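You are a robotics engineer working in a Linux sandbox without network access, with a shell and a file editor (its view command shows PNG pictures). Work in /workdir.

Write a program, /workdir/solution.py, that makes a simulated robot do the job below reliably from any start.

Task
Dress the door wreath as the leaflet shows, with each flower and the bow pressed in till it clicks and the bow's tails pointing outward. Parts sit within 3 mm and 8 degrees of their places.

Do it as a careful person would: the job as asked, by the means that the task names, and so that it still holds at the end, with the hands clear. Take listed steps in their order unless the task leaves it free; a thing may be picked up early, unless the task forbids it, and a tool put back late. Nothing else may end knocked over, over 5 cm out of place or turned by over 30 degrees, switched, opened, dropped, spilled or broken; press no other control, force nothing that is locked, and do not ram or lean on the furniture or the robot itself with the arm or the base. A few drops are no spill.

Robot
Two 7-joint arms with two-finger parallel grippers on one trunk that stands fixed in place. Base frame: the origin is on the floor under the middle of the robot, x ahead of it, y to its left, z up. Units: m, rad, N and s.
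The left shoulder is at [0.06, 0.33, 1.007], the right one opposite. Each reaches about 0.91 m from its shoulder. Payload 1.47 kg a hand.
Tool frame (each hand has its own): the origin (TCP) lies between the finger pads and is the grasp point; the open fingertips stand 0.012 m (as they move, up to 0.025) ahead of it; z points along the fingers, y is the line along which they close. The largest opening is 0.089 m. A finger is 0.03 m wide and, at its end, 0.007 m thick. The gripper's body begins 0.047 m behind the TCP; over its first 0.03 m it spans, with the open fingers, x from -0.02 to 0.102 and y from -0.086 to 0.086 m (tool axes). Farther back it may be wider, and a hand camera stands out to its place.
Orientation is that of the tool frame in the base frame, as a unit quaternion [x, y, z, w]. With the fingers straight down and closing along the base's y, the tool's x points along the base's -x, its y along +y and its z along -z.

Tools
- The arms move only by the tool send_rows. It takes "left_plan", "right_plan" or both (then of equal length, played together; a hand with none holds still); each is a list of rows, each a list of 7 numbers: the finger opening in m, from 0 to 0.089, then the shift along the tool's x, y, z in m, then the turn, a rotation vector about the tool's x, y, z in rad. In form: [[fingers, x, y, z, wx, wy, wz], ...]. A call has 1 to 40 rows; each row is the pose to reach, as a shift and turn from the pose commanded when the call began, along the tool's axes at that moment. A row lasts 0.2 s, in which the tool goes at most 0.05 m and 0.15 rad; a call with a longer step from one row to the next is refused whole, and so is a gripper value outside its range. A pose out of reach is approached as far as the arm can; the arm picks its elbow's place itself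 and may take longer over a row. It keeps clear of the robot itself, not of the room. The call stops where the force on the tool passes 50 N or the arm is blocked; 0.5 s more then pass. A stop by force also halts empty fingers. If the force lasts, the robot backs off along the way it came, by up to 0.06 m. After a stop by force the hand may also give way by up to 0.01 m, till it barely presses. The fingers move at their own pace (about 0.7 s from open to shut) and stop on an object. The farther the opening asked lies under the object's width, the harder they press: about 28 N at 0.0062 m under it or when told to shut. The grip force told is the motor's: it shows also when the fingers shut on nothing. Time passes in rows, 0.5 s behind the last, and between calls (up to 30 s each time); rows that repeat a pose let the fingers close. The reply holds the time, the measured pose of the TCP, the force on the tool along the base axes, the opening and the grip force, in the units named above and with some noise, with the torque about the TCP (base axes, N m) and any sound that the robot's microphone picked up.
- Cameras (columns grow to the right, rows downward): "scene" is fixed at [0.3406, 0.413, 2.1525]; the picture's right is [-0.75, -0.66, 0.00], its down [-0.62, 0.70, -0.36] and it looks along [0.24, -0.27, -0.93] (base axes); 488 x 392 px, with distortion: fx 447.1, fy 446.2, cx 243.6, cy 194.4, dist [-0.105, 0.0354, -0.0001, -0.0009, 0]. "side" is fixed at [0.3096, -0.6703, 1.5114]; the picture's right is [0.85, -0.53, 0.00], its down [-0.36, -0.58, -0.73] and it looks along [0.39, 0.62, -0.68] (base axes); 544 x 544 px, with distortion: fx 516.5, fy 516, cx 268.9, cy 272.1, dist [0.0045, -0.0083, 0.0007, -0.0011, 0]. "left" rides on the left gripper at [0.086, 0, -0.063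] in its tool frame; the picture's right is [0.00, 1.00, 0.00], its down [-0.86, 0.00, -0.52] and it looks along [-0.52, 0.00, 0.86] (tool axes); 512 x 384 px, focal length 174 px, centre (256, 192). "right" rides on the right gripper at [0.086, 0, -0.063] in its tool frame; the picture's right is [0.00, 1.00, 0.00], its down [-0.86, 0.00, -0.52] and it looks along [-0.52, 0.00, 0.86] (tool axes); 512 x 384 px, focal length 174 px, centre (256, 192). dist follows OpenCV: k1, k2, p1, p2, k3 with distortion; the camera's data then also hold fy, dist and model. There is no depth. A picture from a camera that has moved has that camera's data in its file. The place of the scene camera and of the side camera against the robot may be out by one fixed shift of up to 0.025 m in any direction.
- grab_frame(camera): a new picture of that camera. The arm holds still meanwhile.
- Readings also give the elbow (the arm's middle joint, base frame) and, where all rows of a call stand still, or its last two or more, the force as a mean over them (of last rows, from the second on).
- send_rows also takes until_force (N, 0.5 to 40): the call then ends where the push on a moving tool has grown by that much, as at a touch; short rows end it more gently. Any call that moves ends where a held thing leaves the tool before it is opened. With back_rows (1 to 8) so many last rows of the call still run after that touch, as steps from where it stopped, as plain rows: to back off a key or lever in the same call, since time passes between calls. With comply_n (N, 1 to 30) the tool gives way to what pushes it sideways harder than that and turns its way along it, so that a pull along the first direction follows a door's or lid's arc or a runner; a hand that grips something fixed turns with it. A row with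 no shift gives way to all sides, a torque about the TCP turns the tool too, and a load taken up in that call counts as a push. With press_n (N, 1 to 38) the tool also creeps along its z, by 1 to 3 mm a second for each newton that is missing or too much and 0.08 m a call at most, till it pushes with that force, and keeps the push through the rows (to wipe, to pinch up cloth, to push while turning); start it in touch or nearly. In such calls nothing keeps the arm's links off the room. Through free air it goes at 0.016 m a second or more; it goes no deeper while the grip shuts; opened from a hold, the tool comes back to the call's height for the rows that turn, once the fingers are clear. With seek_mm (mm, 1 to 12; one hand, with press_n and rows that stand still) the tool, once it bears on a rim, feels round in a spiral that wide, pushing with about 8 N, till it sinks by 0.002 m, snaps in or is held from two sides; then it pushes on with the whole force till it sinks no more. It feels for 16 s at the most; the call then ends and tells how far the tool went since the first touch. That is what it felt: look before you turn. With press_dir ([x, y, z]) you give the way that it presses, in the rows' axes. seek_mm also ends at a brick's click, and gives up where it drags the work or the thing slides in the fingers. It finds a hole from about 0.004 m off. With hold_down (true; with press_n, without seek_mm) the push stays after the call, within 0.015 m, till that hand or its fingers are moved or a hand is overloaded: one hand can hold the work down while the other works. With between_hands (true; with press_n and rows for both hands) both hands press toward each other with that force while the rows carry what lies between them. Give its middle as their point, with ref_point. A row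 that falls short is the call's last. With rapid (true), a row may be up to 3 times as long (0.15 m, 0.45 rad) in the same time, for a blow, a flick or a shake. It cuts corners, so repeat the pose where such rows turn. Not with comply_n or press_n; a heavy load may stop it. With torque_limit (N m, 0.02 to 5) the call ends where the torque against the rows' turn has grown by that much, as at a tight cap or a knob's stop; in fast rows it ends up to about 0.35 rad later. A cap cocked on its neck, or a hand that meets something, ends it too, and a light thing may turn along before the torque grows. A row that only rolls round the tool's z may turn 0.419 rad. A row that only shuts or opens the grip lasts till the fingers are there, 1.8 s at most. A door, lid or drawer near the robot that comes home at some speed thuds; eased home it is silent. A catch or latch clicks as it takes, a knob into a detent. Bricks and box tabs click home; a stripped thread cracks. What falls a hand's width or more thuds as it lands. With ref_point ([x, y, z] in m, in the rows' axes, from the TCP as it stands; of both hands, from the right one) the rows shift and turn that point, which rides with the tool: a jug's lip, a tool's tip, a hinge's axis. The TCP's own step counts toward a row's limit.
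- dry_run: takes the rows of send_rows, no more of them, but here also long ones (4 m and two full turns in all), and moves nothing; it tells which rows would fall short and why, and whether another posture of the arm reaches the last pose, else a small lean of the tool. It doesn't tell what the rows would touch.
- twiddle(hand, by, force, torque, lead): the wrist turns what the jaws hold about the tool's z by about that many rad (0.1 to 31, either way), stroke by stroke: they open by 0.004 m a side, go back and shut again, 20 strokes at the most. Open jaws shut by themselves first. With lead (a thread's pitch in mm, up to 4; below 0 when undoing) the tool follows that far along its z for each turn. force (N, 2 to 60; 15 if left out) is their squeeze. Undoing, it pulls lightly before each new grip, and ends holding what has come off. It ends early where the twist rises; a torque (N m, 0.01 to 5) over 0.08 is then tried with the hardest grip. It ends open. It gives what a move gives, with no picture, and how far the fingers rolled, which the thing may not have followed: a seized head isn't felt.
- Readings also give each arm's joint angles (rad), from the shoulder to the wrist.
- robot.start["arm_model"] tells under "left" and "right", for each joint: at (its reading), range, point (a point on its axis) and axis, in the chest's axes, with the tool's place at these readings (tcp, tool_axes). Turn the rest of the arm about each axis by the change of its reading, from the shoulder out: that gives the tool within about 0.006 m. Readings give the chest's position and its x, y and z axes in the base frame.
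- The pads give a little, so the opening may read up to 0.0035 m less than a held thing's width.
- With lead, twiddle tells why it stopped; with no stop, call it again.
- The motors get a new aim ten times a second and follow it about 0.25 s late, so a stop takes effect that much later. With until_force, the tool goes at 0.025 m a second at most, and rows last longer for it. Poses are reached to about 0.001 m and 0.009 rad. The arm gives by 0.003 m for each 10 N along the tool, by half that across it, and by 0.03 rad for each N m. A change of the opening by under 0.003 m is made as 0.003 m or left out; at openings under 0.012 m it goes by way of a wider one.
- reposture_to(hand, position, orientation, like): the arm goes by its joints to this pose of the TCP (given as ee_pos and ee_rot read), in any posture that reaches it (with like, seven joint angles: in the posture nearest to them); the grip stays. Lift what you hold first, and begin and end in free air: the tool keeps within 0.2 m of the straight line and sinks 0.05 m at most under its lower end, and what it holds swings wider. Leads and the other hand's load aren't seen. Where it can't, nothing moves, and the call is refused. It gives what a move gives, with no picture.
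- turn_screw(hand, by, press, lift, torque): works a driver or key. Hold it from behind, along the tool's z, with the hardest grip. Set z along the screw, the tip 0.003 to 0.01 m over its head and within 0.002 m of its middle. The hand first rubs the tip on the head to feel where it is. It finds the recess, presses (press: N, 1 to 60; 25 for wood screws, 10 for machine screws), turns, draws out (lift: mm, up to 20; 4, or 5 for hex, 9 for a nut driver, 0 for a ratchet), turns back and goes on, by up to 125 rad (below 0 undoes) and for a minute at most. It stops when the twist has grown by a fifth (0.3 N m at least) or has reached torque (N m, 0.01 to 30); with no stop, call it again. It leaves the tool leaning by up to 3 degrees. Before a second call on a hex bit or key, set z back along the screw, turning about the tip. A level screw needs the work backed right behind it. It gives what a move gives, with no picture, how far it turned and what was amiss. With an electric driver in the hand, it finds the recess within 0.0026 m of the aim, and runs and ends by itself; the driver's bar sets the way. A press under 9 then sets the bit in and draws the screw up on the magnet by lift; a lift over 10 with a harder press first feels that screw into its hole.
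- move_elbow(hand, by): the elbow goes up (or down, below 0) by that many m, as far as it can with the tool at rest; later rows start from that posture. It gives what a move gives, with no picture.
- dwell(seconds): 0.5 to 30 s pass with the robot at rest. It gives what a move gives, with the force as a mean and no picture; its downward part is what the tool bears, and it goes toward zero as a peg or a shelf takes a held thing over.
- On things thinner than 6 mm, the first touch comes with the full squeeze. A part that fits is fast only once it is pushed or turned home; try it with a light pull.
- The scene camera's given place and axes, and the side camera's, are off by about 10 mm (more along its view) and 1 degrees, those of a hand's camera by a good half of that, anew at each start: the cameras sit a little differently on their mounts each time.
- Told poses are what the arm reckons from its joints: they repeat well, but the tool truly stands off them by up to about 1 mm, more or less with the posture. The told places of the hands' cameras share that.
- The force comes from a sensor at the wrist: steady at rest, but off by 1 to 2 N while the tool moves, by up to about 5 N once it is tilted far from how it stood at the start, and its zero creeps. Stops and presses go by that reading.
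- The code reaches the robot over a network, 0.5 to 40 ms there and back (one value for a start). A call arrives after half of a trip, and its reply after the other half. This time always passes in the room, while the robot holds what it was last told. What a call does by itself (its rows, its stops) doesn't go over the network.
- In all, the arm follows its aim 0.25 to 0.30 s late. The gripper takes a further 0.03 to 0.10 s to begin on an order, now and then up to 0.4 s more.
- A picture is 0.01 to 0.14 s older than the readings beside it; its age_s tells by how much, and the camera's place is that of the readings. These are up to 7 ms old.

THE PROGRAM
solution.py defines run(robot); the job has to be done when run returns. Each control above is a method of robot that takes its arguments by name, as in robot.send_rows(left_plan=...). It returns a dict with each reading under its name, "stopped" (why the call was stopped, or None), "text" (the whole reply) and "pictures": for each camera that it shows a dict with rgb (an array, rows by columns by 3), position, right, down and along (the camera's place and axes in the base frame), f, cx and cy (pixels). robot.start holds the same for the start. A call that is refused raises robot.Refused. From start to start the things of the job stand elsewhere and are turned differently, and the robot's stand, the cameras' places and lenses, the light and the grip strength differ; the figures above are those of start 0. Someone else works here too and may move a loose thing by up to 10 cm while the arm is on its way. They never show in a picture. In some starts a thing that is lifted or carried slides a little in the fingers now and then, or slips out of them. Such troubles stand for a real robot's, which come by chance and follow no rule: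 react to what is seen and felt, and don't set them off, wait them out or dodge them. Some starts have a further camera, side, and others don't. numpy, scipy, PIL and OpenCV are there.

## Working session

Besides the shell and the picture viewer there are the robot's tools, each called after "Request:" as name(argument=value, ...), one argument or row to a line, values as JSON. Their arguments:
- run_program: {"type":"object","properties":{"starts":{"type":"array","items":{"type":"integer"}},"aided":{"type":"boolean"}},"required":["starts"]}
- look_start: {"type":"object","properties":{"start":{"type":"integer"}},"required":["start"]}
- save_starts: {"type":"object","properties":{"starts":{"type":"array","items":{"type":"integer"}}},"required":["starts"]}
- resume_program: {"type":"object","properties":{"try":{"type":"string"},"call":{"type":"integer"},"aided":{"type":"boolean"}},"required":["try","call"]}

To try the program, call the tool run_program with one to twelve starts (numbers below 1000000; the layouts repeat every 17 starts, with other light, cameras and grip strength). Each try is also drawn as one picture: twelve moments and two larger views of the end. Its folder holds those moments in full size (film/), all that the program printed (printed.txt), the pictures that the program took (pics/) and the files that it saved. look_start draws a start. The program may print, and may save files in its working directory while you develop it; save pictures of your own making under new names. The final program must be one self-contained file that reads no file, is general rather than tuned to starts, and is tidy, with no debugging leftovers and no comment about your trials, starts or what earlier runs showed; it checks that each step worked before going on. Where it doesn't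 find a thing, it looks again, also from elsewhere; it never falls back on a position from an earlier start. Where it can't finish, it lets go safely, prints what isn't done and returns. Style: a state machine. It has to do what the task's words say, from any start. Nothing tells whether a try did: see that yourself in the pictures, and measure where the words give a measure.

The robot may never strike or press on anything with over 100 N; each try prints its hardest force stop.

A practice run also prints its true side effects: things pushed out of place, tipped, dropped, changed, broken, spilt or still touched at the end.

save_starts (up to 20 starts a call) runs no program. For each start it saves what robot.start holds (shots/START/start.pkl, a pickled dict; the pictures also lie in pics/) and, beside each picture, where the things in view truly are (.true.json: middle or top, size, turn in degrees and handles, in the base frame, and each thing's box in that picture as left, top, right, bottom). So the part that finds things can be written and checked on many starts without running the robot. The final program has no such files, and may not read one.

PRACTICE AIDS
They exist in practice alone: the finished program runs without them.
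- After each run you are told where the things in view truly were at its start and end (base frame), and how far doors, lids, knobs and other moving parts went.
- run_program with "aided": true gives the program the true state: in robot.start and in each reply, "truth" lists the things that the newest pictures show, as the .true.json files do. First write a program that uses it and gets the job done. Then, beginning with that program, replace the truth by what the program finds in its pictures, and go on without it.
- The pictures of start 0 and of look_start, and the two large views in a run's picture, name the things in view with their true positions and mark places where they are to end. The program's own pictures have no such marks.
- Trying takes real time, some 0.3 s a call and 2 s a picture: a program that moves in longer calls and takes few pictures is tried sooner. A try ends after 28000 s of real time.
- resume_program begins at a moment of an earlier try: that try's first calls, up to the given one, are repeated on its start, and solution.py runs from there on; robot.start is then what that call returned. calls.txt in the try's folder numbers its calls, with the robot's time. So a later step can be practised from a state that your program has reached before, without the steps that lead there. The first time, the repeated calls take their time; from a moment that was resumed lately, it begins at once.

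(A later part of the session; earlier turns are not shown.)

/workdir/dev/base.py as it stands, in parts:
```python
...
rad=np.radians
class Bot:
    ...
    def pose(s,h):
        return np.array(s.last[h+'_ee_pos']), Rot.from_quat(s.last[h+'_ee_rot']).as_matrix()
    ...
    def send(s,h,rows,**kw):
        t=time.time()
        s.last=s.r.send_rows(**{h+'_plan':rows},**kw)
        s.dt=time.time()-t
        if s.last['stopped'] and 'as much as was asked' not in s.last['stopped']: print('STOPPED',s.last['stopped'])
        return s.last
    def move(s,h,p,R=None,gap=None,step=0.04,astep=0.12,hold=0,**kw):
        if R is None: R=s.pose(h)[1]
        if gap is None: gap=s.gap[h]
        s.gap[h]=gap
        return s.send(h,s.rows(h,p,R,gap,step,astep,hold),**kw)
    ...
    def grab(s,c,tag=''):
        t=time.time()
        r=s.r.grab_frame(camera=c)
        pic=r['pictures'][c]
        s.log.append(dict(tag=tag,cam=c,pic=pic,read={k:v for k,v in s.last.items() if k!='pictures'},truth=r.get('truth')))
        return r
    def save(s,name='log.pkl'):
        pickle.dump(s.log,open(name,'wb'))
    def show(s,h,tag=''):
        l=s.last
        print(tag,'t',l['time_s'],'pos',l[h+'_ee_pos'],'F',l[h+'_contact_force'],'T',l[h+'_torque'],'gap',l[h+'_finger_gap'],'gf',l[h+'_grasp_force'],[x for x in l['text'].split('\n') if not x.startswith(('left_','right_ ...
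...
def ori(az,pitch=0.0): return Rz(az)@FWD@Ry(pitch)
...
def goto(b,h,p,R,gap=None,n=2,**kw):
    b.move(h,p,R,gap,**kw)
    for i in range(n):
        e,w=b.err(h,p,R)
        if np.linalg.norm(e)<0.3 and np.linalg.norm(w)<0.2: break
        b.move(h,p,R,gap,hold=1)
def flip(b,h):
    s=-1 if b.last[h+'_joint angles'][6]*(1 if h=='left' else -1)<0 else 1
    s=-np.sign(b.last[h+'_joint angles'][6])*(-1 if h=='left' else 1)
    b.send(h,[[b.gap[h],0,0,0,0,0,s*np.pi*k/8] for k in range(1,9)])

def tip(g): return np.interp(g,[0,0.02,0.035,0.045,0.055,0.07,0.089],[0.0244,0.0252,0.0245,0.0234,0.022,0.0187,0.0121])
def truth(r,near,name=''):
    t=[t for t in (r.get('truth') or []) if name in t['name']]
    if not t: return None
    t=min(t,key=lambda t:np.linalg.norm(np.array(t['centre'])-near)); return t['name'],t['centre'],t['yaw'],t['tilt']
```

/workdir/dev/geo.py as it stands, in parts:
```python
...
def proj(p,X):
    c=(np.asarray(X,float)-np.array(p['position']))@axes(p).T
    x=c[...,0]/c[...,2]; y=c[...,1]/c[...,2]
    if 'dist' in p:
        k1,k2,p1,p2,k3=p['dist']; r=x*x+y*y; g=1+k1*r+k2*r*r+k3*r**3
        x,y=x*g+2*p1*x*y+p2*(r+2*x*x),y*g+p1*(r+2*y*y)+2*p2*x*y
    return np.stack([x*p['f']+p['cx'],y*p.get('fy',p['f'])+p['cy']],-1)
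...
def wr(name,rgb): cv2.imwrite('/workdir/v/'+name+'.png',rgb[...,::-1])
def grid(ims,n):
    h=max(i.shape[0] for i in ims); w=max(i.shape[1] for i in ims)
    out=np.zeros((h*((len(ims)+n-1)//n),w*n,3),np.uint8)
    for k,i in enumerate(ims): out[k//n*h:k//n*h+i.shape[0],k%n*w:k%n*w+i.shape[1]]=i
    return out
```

View /workdir/v/a.png

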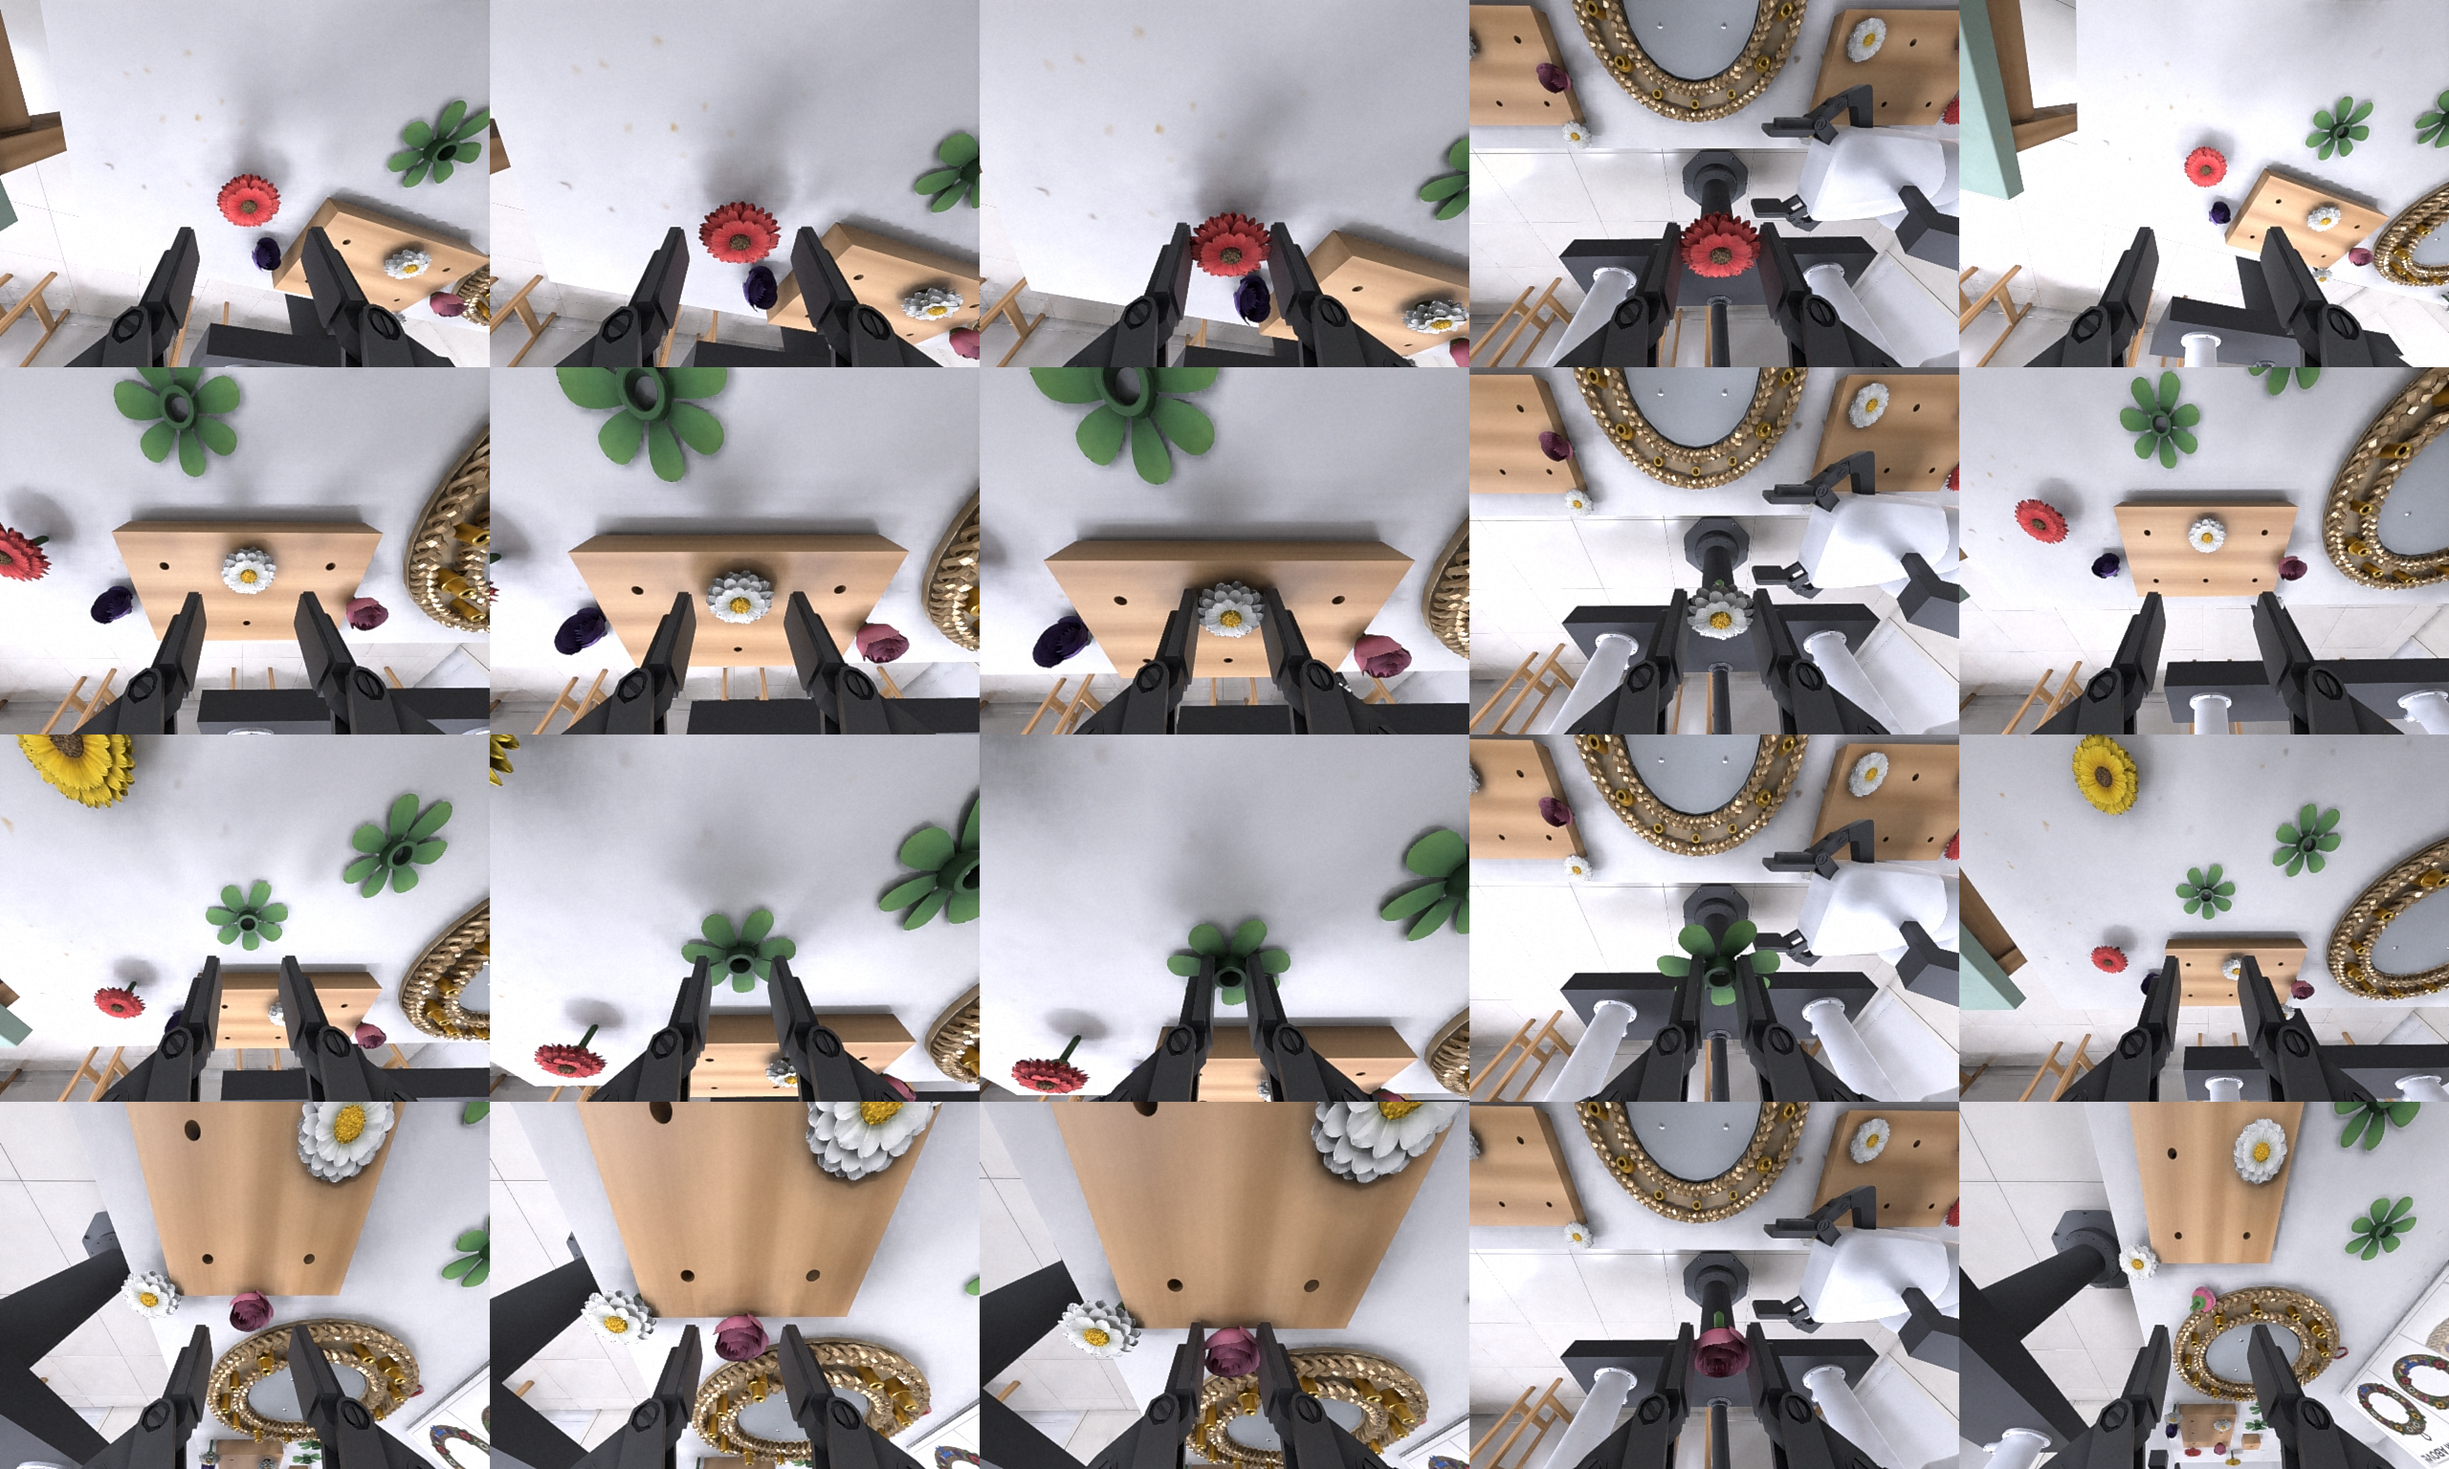

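View /workdir/v/b.png

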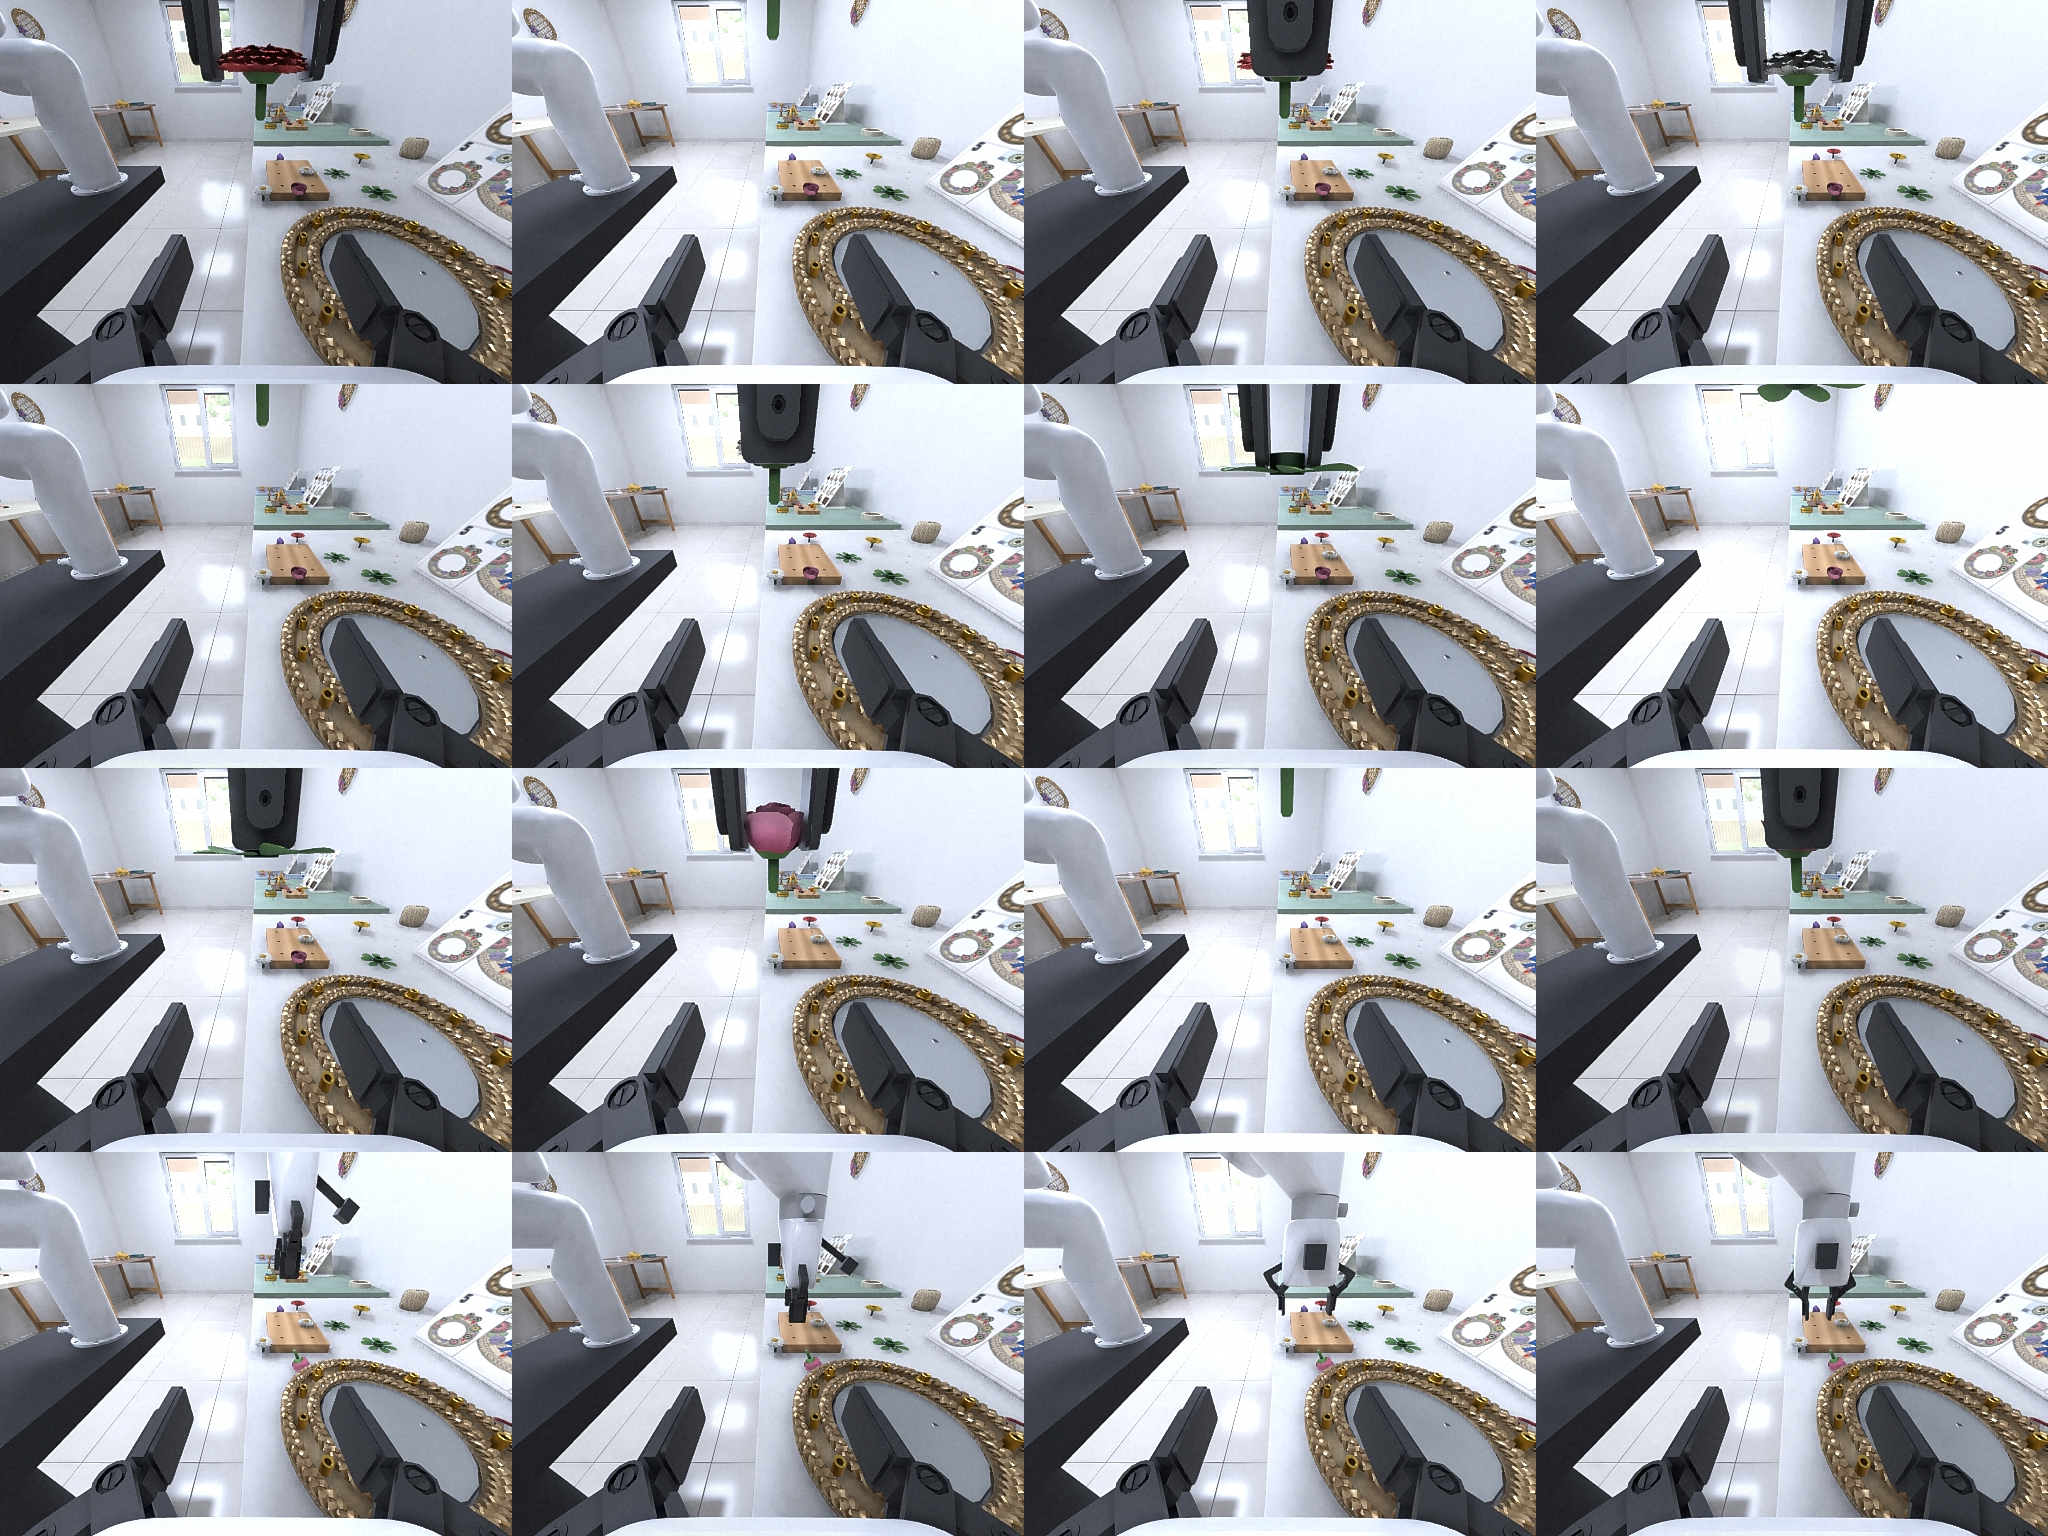

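```bash
cd /workdir/dev; python3 -c "
from geo import *
from scipy.spatial.transform import Rotation as Rot
L=pickle.load(open('../runs/005_start0/log.pkl','rb'))
def plane(p,o,u,v,n,m,res):
    a,b=np.meshgrid((np.arange(n)-n/2)*res,(np.arange(m)-m/2)*res)
    uv=proj(p,np.array(o)+a[...,None]*np.array(u)+b[...,None]*np.array(v)).astype(np.float32)
    return cv2.remap(p['rgb'],uv[...,0],uv[...,1],cv2.INTER_CUBIC)
ims=[]
for l in L:
    if l['tag'].endswith(('side','side2')):
        im=plane(l['pic'],np.array(l['read']['left_ee_pos'])+[0,0,-0.022],[1,0,0],[0,0,-1],450,400,0.0002)
        im=(255*(im/255.)**0.7).astype(np.uint8)
        for k in range(0,450,25): im[:6 if k%50 else 12,k]=255,0,0
        for k in range(0,400,25): im[k,:6 if k%50 else 12]=255,0,0
        ims.append(im)
wr('a',grid(ims,4))
ims=[]
for l in L:
    if l['tag']=='hand':
        im=plane(l['pic'],np.array(l['read']['left_ee_pos'])+[0,0,0.1],[1,0,0],[0,0,-1],450,600,0.0005)
        for k in range(25,450,20): im[:6 if (k-25)%100 else 12,k]=255,0,0
        for k in range(0,600,20): im[k,:6 if k%100 else 12]=255,0,0
        ims.append(im)
wr('b',grid(ims,4))
"
```

```text
(no output)
```

View /workdir/v/a.png

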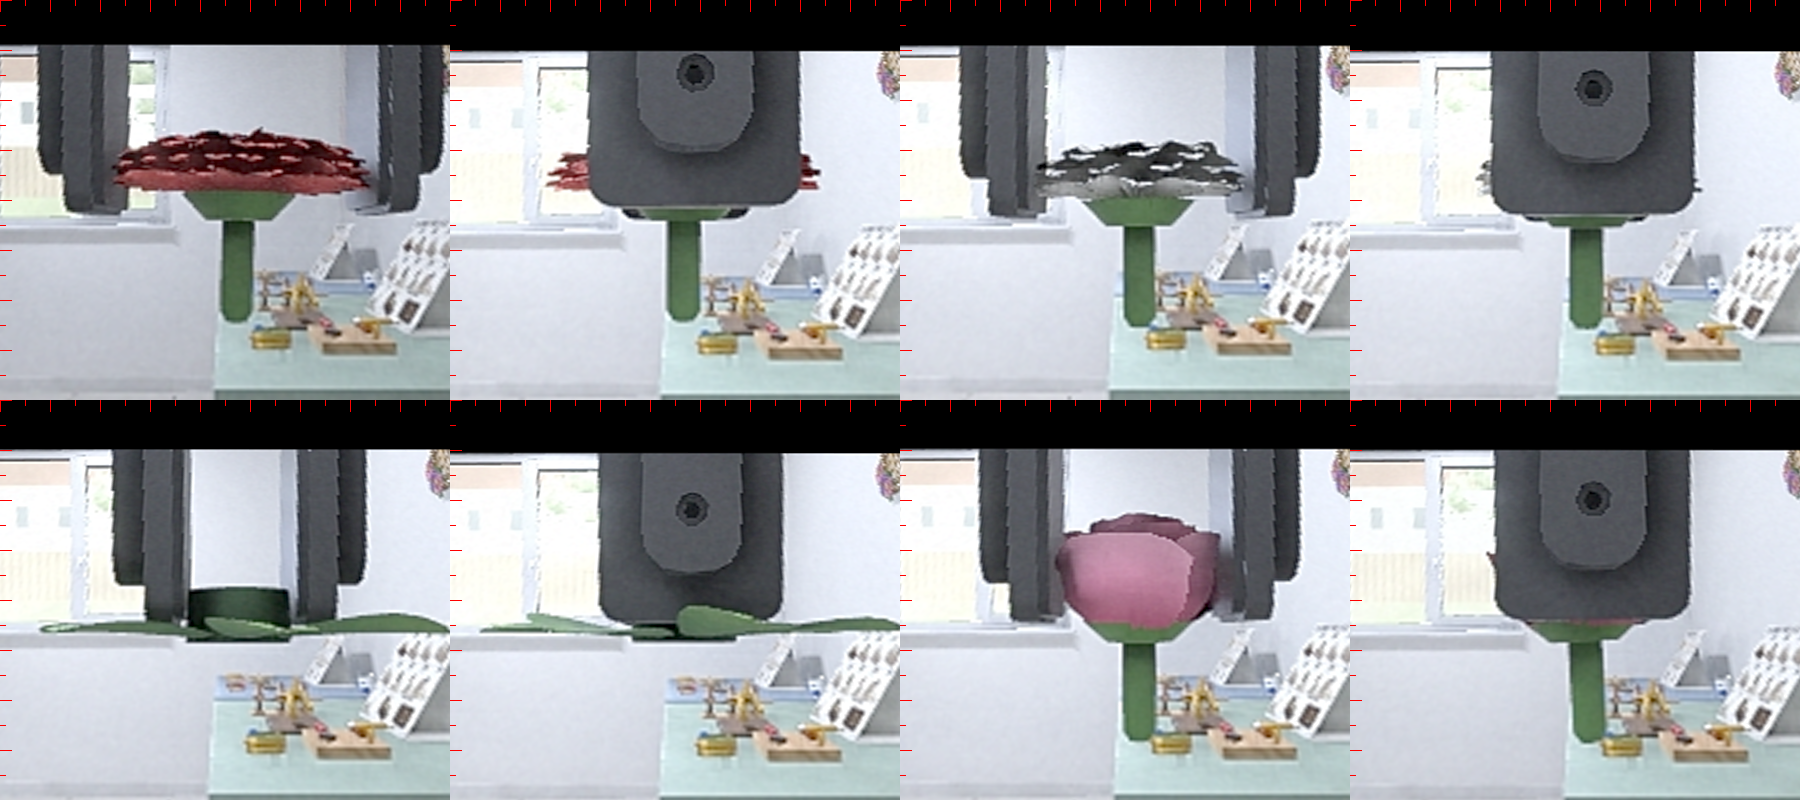

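View /workdir/v/b.png

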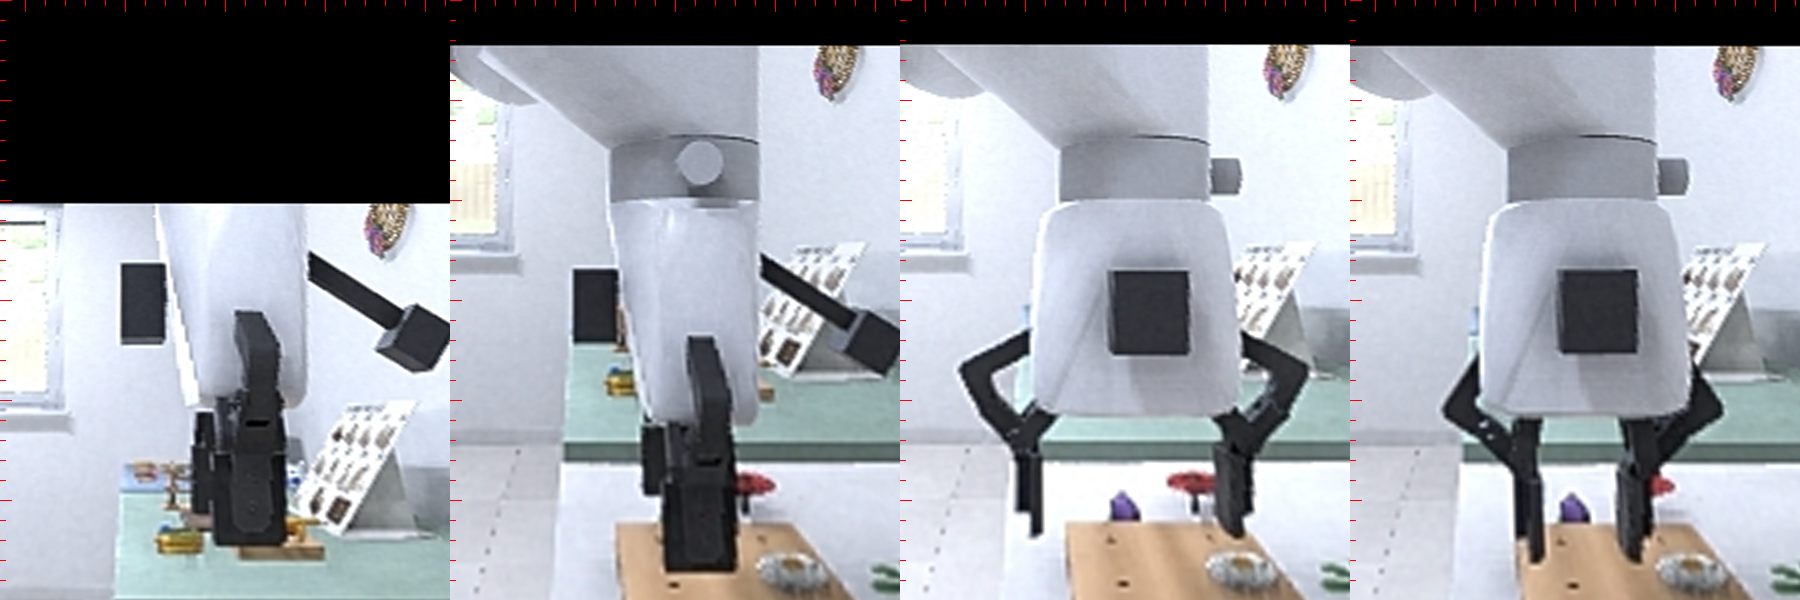

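```bash
cd /workdir && cat > dev/e4.py <<'E'
def sock(k): a=k*2*np.pi/13+np.pi/13+0.0016; return np.array([0.6786+0.12*np.cos(a),0.0511+0.12*np.sin(a)]),a
def run(robot):
    b=Bot(robot); h='left'
    flip(b,'left'); flip(b,'right')
    goto(b,'right',[0.45,-0.25,0.95],ori(rad(45),rad(0)))
    def pick(name,xy,zt,w,az,pit=0):
        R=ori(rad(az),rad(pit)); g=w+0.014
        goto(b,h,[*xy,0.88],R,g)
        goto(b,h,[*xy,zt+tip(w)+0.01],R,g)
        b.move(h,[*xy,zt+tip(w)],R,step=0.003,until_force=2)
        p0,_=b.pose(h)
        b.move(h,p0,R,w-0.012,hold=3); b.show(h,name+' grip')
        b.move(h,p0+[0,0,0.04],R,step=0.01)
        goto(b,h,[*xy,0.86],R)
        r=b.grab(h,name); print(truth(r,b.pose(h)[0],name),b.pose(h)[0])
    def probe(p,R,z0,z1,dz=0.001,name='',lim=35):
        goto(b,h,[*p,z0],R)
        for z in np.arange(z0-dz,z1,-dz):
            b.send(h,[[b.gap[h],0,0,dz,0,0,0]]*2); b.show(h,'  z')
            if b.last[h+'_contact_force'][2]>lim: break
        r=b.grab(h,name); print(truth(r,b.pose(h)[0],name),b.pose(h)[0])
    pick('collar',(0.744,0.395),0.7445,0.021,0)
    p,a=sock(4); R=ori(a-np.pi/2); goto(b,h,[*p,0.86],R); b.grab(h,'')
    probe(p,R,0.804,0.782,0.002,'collar',6)
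    b.move(h,b.pose(h)[0],R,0.035,hold=3); goto(b,h,[*p,0.86],R); r=b.grab(h,''); print(truth(r,b.pose(h)[0],'collar'))
    pick('gerbera',(0.653,0.537),0.760,0.051,20)
    goto(b,h,[*p,0.86],R); r=b.grab(h,''); print(truth(r,b.pose(h)[0],'gerb'),b.pose(h)[0])
    probe(p,R,0.818,0.785,0.0015,'gerbera')
    b.move(h,b.pose(h)[0]+[0,0,0.004],R,step=0.001,until_force=6); b.show(h,'pull')
    b.move(h,b.pose(h)[0],R,0.066,hold=3); goto(b,h,[*p,0.86],R); r=b.grab(h,''); print(truth(r,b.pose(h)[0],'gerb'))
    pick('daisy',(0.636,0.35),0.764,0.043,0)
    p,a=sock(3); R=ori(a-np.pi/2); goto(b,h,[*p,0.86],R)
    er=np.array([np.cos(a),np.sin(a)]); et=np.array([-er[1],er[0]])
    for off in [er*0.001,er*0.002,er*0.003,-er*0.001,-er*0.002,-er*0.003,er*0]:
        goto(b,h,[*(p+off),0.817],R); p1=b.pose(h)[0]
        b.move(h,p1+[0,0,-0.012],R,step=0.001,until_force=2); b.show(h,f'off {off}')
        b.move(h,p1,R,step=0.004)
    b.move(h,p1+[0,0,-0.03],R,step=0.001,until_force=2); b.show(h,f'in')
    r=b.grab(h,''); print(truth(r,b.pose(h)[0],'daisy'))
    b.move(h,b.pose(h)[0],R,0.055,hold=3); goto(b,h,[*p,0.86],R); r=b.grab(h,''); print(truth(r,b.pose(h)[0],'daisy'))
    b.move(h,b.pose(h)[0],R,0.0,hold=3)
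    goto(b,h,[*p,0.83],R)
    b.move(h,[*p,0.80],R,step=0.001,until_force=2); b.show(h,f'touch')
    q=b.pose(h)[0]
    probe(p,R,q[2],0.79,0.001,'daisy')
    goto(b,h,[*p,0.86],R,0.06); r=b.grab(h,''); print(truth(r,b.pose(h)[0],'daisy'))
    b.save()
E
cat dev/base.py dev/e4.py > solution.py
```

```text
(no output)
```

Request:
run_program(
  starts=[0],
  aided=true,
)

```text
start 0: the program ran to its end; ended at 197 s after 176 calls; force stops 0; side effects: dw gerbera broken; picture: runs/006_start0/film.png
truly, at the start (base frame, m): leaf collar middle [0.744, 0.395, 0.745], turned -174.0 degrees; leaf collar middle [0.805, 0.279, 0.745], turned 67.0 degrees; leaf collar middle [0.745, -0.165, 0.745], turned -26.0 degrees; leaf collar middle [0.745, -0.265, 0.745], turned 4.0 degrees; blue ribbon bow middle [0.857, -0.39, 0.759], turned -55.0 degrees; purple paper rose middle [0.495, -0.254, 0.752], turned -128.0 degrees; red paper gerbera middle [0.653, 0.537, 0.758], turned 166.0 degrees; white paper daisy middle [0.636, 0.35, 0.762], turned -90.0 degrees; pink paper rose middle [0.636, -0.322, 0.766], turned -90.0 degrees; yellow paper gerbera middle [0.688, -0.474, 0.758], turned -115.0 degrees; white paper daisy middle [0.512, 0.248, 0.758], turned 43.0 degrees; white paper daisy middle [0.636, -0.178, 0.762], turned -90.0 degrees; yellow paper gerbera middle [0.86, 0.48, 0.758], turned 69.0 degrees; pink paper rose middle [0.591, 0.24, 0.766], turned 72.0 degrees; white paper daisy middle [0.517, -0.145, 0.758], turned 72.0 degrees; red paper gerbera middle [0.556, -0.376, 0.758], turned -77.0 degrees
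truly, at the end (base frame, m): leaf collar middle [0.611, 0.149, 0.766], turned -140.0 degrees; leaf collar middle [0.805, 0.279, 0.745], turned 67.0 degrees; leaf collar middle [0.745, -0.165, 0.745], turned -26.0 degrees; leaf collar middle [0.745, -0.265, 0.745], turned 4.0 degrees; blue ribbon bow middle [0.857, -0.39, 0.759], turned -55.0 degrees; purple paper rose middle [0.495, -0.254, 0.752], turned -128.0 degrees; red paper gerbera middle [0.611, 0.149, 0.77], turned -179.0 degrees; white paper daisy middle [0.665, 0.17, 0.766], turned -83.0 degrees; pink paper rose middle [0.636, -0.322, 0.766], turned -90.0 degrees; yellow paper gerbera middle [0.688, -0.474, 0.758], turned -115.0 degrees; white paper daisy middle [0.512, 0.248, 0.758], turned 43.0 degrees; white paper daisy middle [0.636, -0.178, 0.762], turned -90.0 degrees; yellow paper gerbera middle [0.86, 0.48, 0.758], turned 69.0 degrees; pink paper rose middle [0.589, 0.222, 0.752], turned 70.0 degrees; white paper daisy middle [0.517, -0.145, 0.758], turned 72.0 degrees; red paper gerbera middle [0.556, -0.376, 0.758], turned -77.0 degrees
 commanded pose now lies on the row's line, as far along as the tool got"]
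('white paper daisy', [0.664, 0.17, 0.767], -83.0, 1)
('white paper daisy', [0.664, 0.17, 0.767], -83.0, 0)
touch t 174.2 pos [0.665, 0.1701, 0.8093] F [0.6, -0.4, 1.3] T [0.06, 0.07, 0.01] gap 0.0 gf 22.0 ["stopped in row 23 (left hand): the force on the tool changed by as much as was asked; the commanded pose now lies on the row's line, as far along as the tool got"]
  z t 177.8 pos [0.6649, 0.1699, 0.8094] F [0.4, -0.1, 2.6] T [0.0, 0.05, 0.01] gap 0.0 gf 22.3 []
  z t 178.7 pos [0.6647, 0.1701, 0.8093] F [0.5, -0.6, 4.1] T [0.0, 0.04, 0.01] gap 0.0 gf 22.1 []
  z t 179.6 pos [0.6652, 0.1701, 0.8092] F [-0.4, 0.0, 5.8] T [0.01, 0.09, 0.0] gap 0.0 gf 22.6 []
  z t 180.6 pos [0.6647, 0.1704, 0.808] F [-1.3, -0.1, 6.3] T [0.02, 0.11, 0.01] gap 0.0 gf 22.0 ['heard: snap']
  z t 181.5 pos [0.6647, 0.1704, 0.808] F [-2.6, 0.1, 8.1] T [0.02, 0.14, 0.01] gap 0.0 gf 22.2 []
  z t 182.4 pos [0.6647, 0.1704, 0.808] F [-3.4, 0.3, 9.6] T [0.01, 0.18, 0.01] gap 0.0 gf 22.0 []
  z t 183.4 pos [0.6647, 0.1704, 0.808] F [-4.4, 0.2, 11.3] T [0.05, 0.2, 0.01] gap 0.0 gf 21.7 []
  z t 184.3 pos [0.6648, 0.1704, 0.808] F [-5.4, 0.5, 13.1] T [0.02, 0.23, 0.0] gap 0.0 gf 21.7 []
  z t 185.2 pos [0.6649, 0.1704, 0.808] F [-6.0, 0.3, 14.3] T [0.07, 0.26, 0.0] gap 0.0 gf 22.2 []
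  z t 186.2 pos [0.6651, 0.1704, 0.808] F [-6.8, 0.4, 15.9] T [0.06, 0.26, -0.01] gap 0.0 gf 21.8 []
  z t 187.1 pos [0.665, 0.1704, 0.8079] F [-6.4, 1.3, 17.3] T [0.06, 0.27, -0.02] gap 0.0 gf 22.3 []
  z t 188.0 pos [0.6651, 0.1704, 0.8079] F [-7.4, 1.2, 18.8] T [0.09, 0.26, -0.02] gap 0.0 gf 22.2 []
  z t 188.9 pos [0.6651, 0.1704, 0.8079] F [-8.1, 1.2, 20.2] T [0.1, 0.33, -0.03] gap 0.0 gf 21.9 []
  z t 189.9 pos [0.6651, 0.1704, 0.8079] F [-9.2, 1.3, 22.2] T [0.1, 0.32, -0.03] gap 0.0 gf 21.9 []
  z t 190.8 pos [0.6651, 0.1704, 0.8079] F [-8.2, 0.5, 22.9] T [0.1, 0.32, -0.01] gap 0.0 gf 22.2 []
  z t 191.8 pos [0.6651, 0.1704, 0.8079] F [-9.1, 0.7, 24.5] T [0.1, 0.33, -0.01] gap 0.0 gf 21.7 []
  z t 192.7 pos [0.6652, 0.1704, 0.8079] F [-10.0, 0.8, 26.0] T [0.09, 0.36, -0.02] gap 0.0 gf 21.8 []
  z t 193.6 pos [0.6652, 0.1704, 0.8079] F [-11.0, 0.8, 27.9] T [0.11, 0.38, -0.02] gap 0.0 gf 22.2 []
  z t 194.6 pos [0.6652, 0.1704, 0.8078] F [-12.0, 0.9, 29.4] T [0.13, 0.38, -0.03] gap 0.0 gf 21.9 []
('white paper daisy', [0.665, 0.17, 0.766], -83.0, 0) [0.6652 0.1704 0.8078]
('white paper daisy', [0.665, 0.17, 0.766], -83.0, 0)
```

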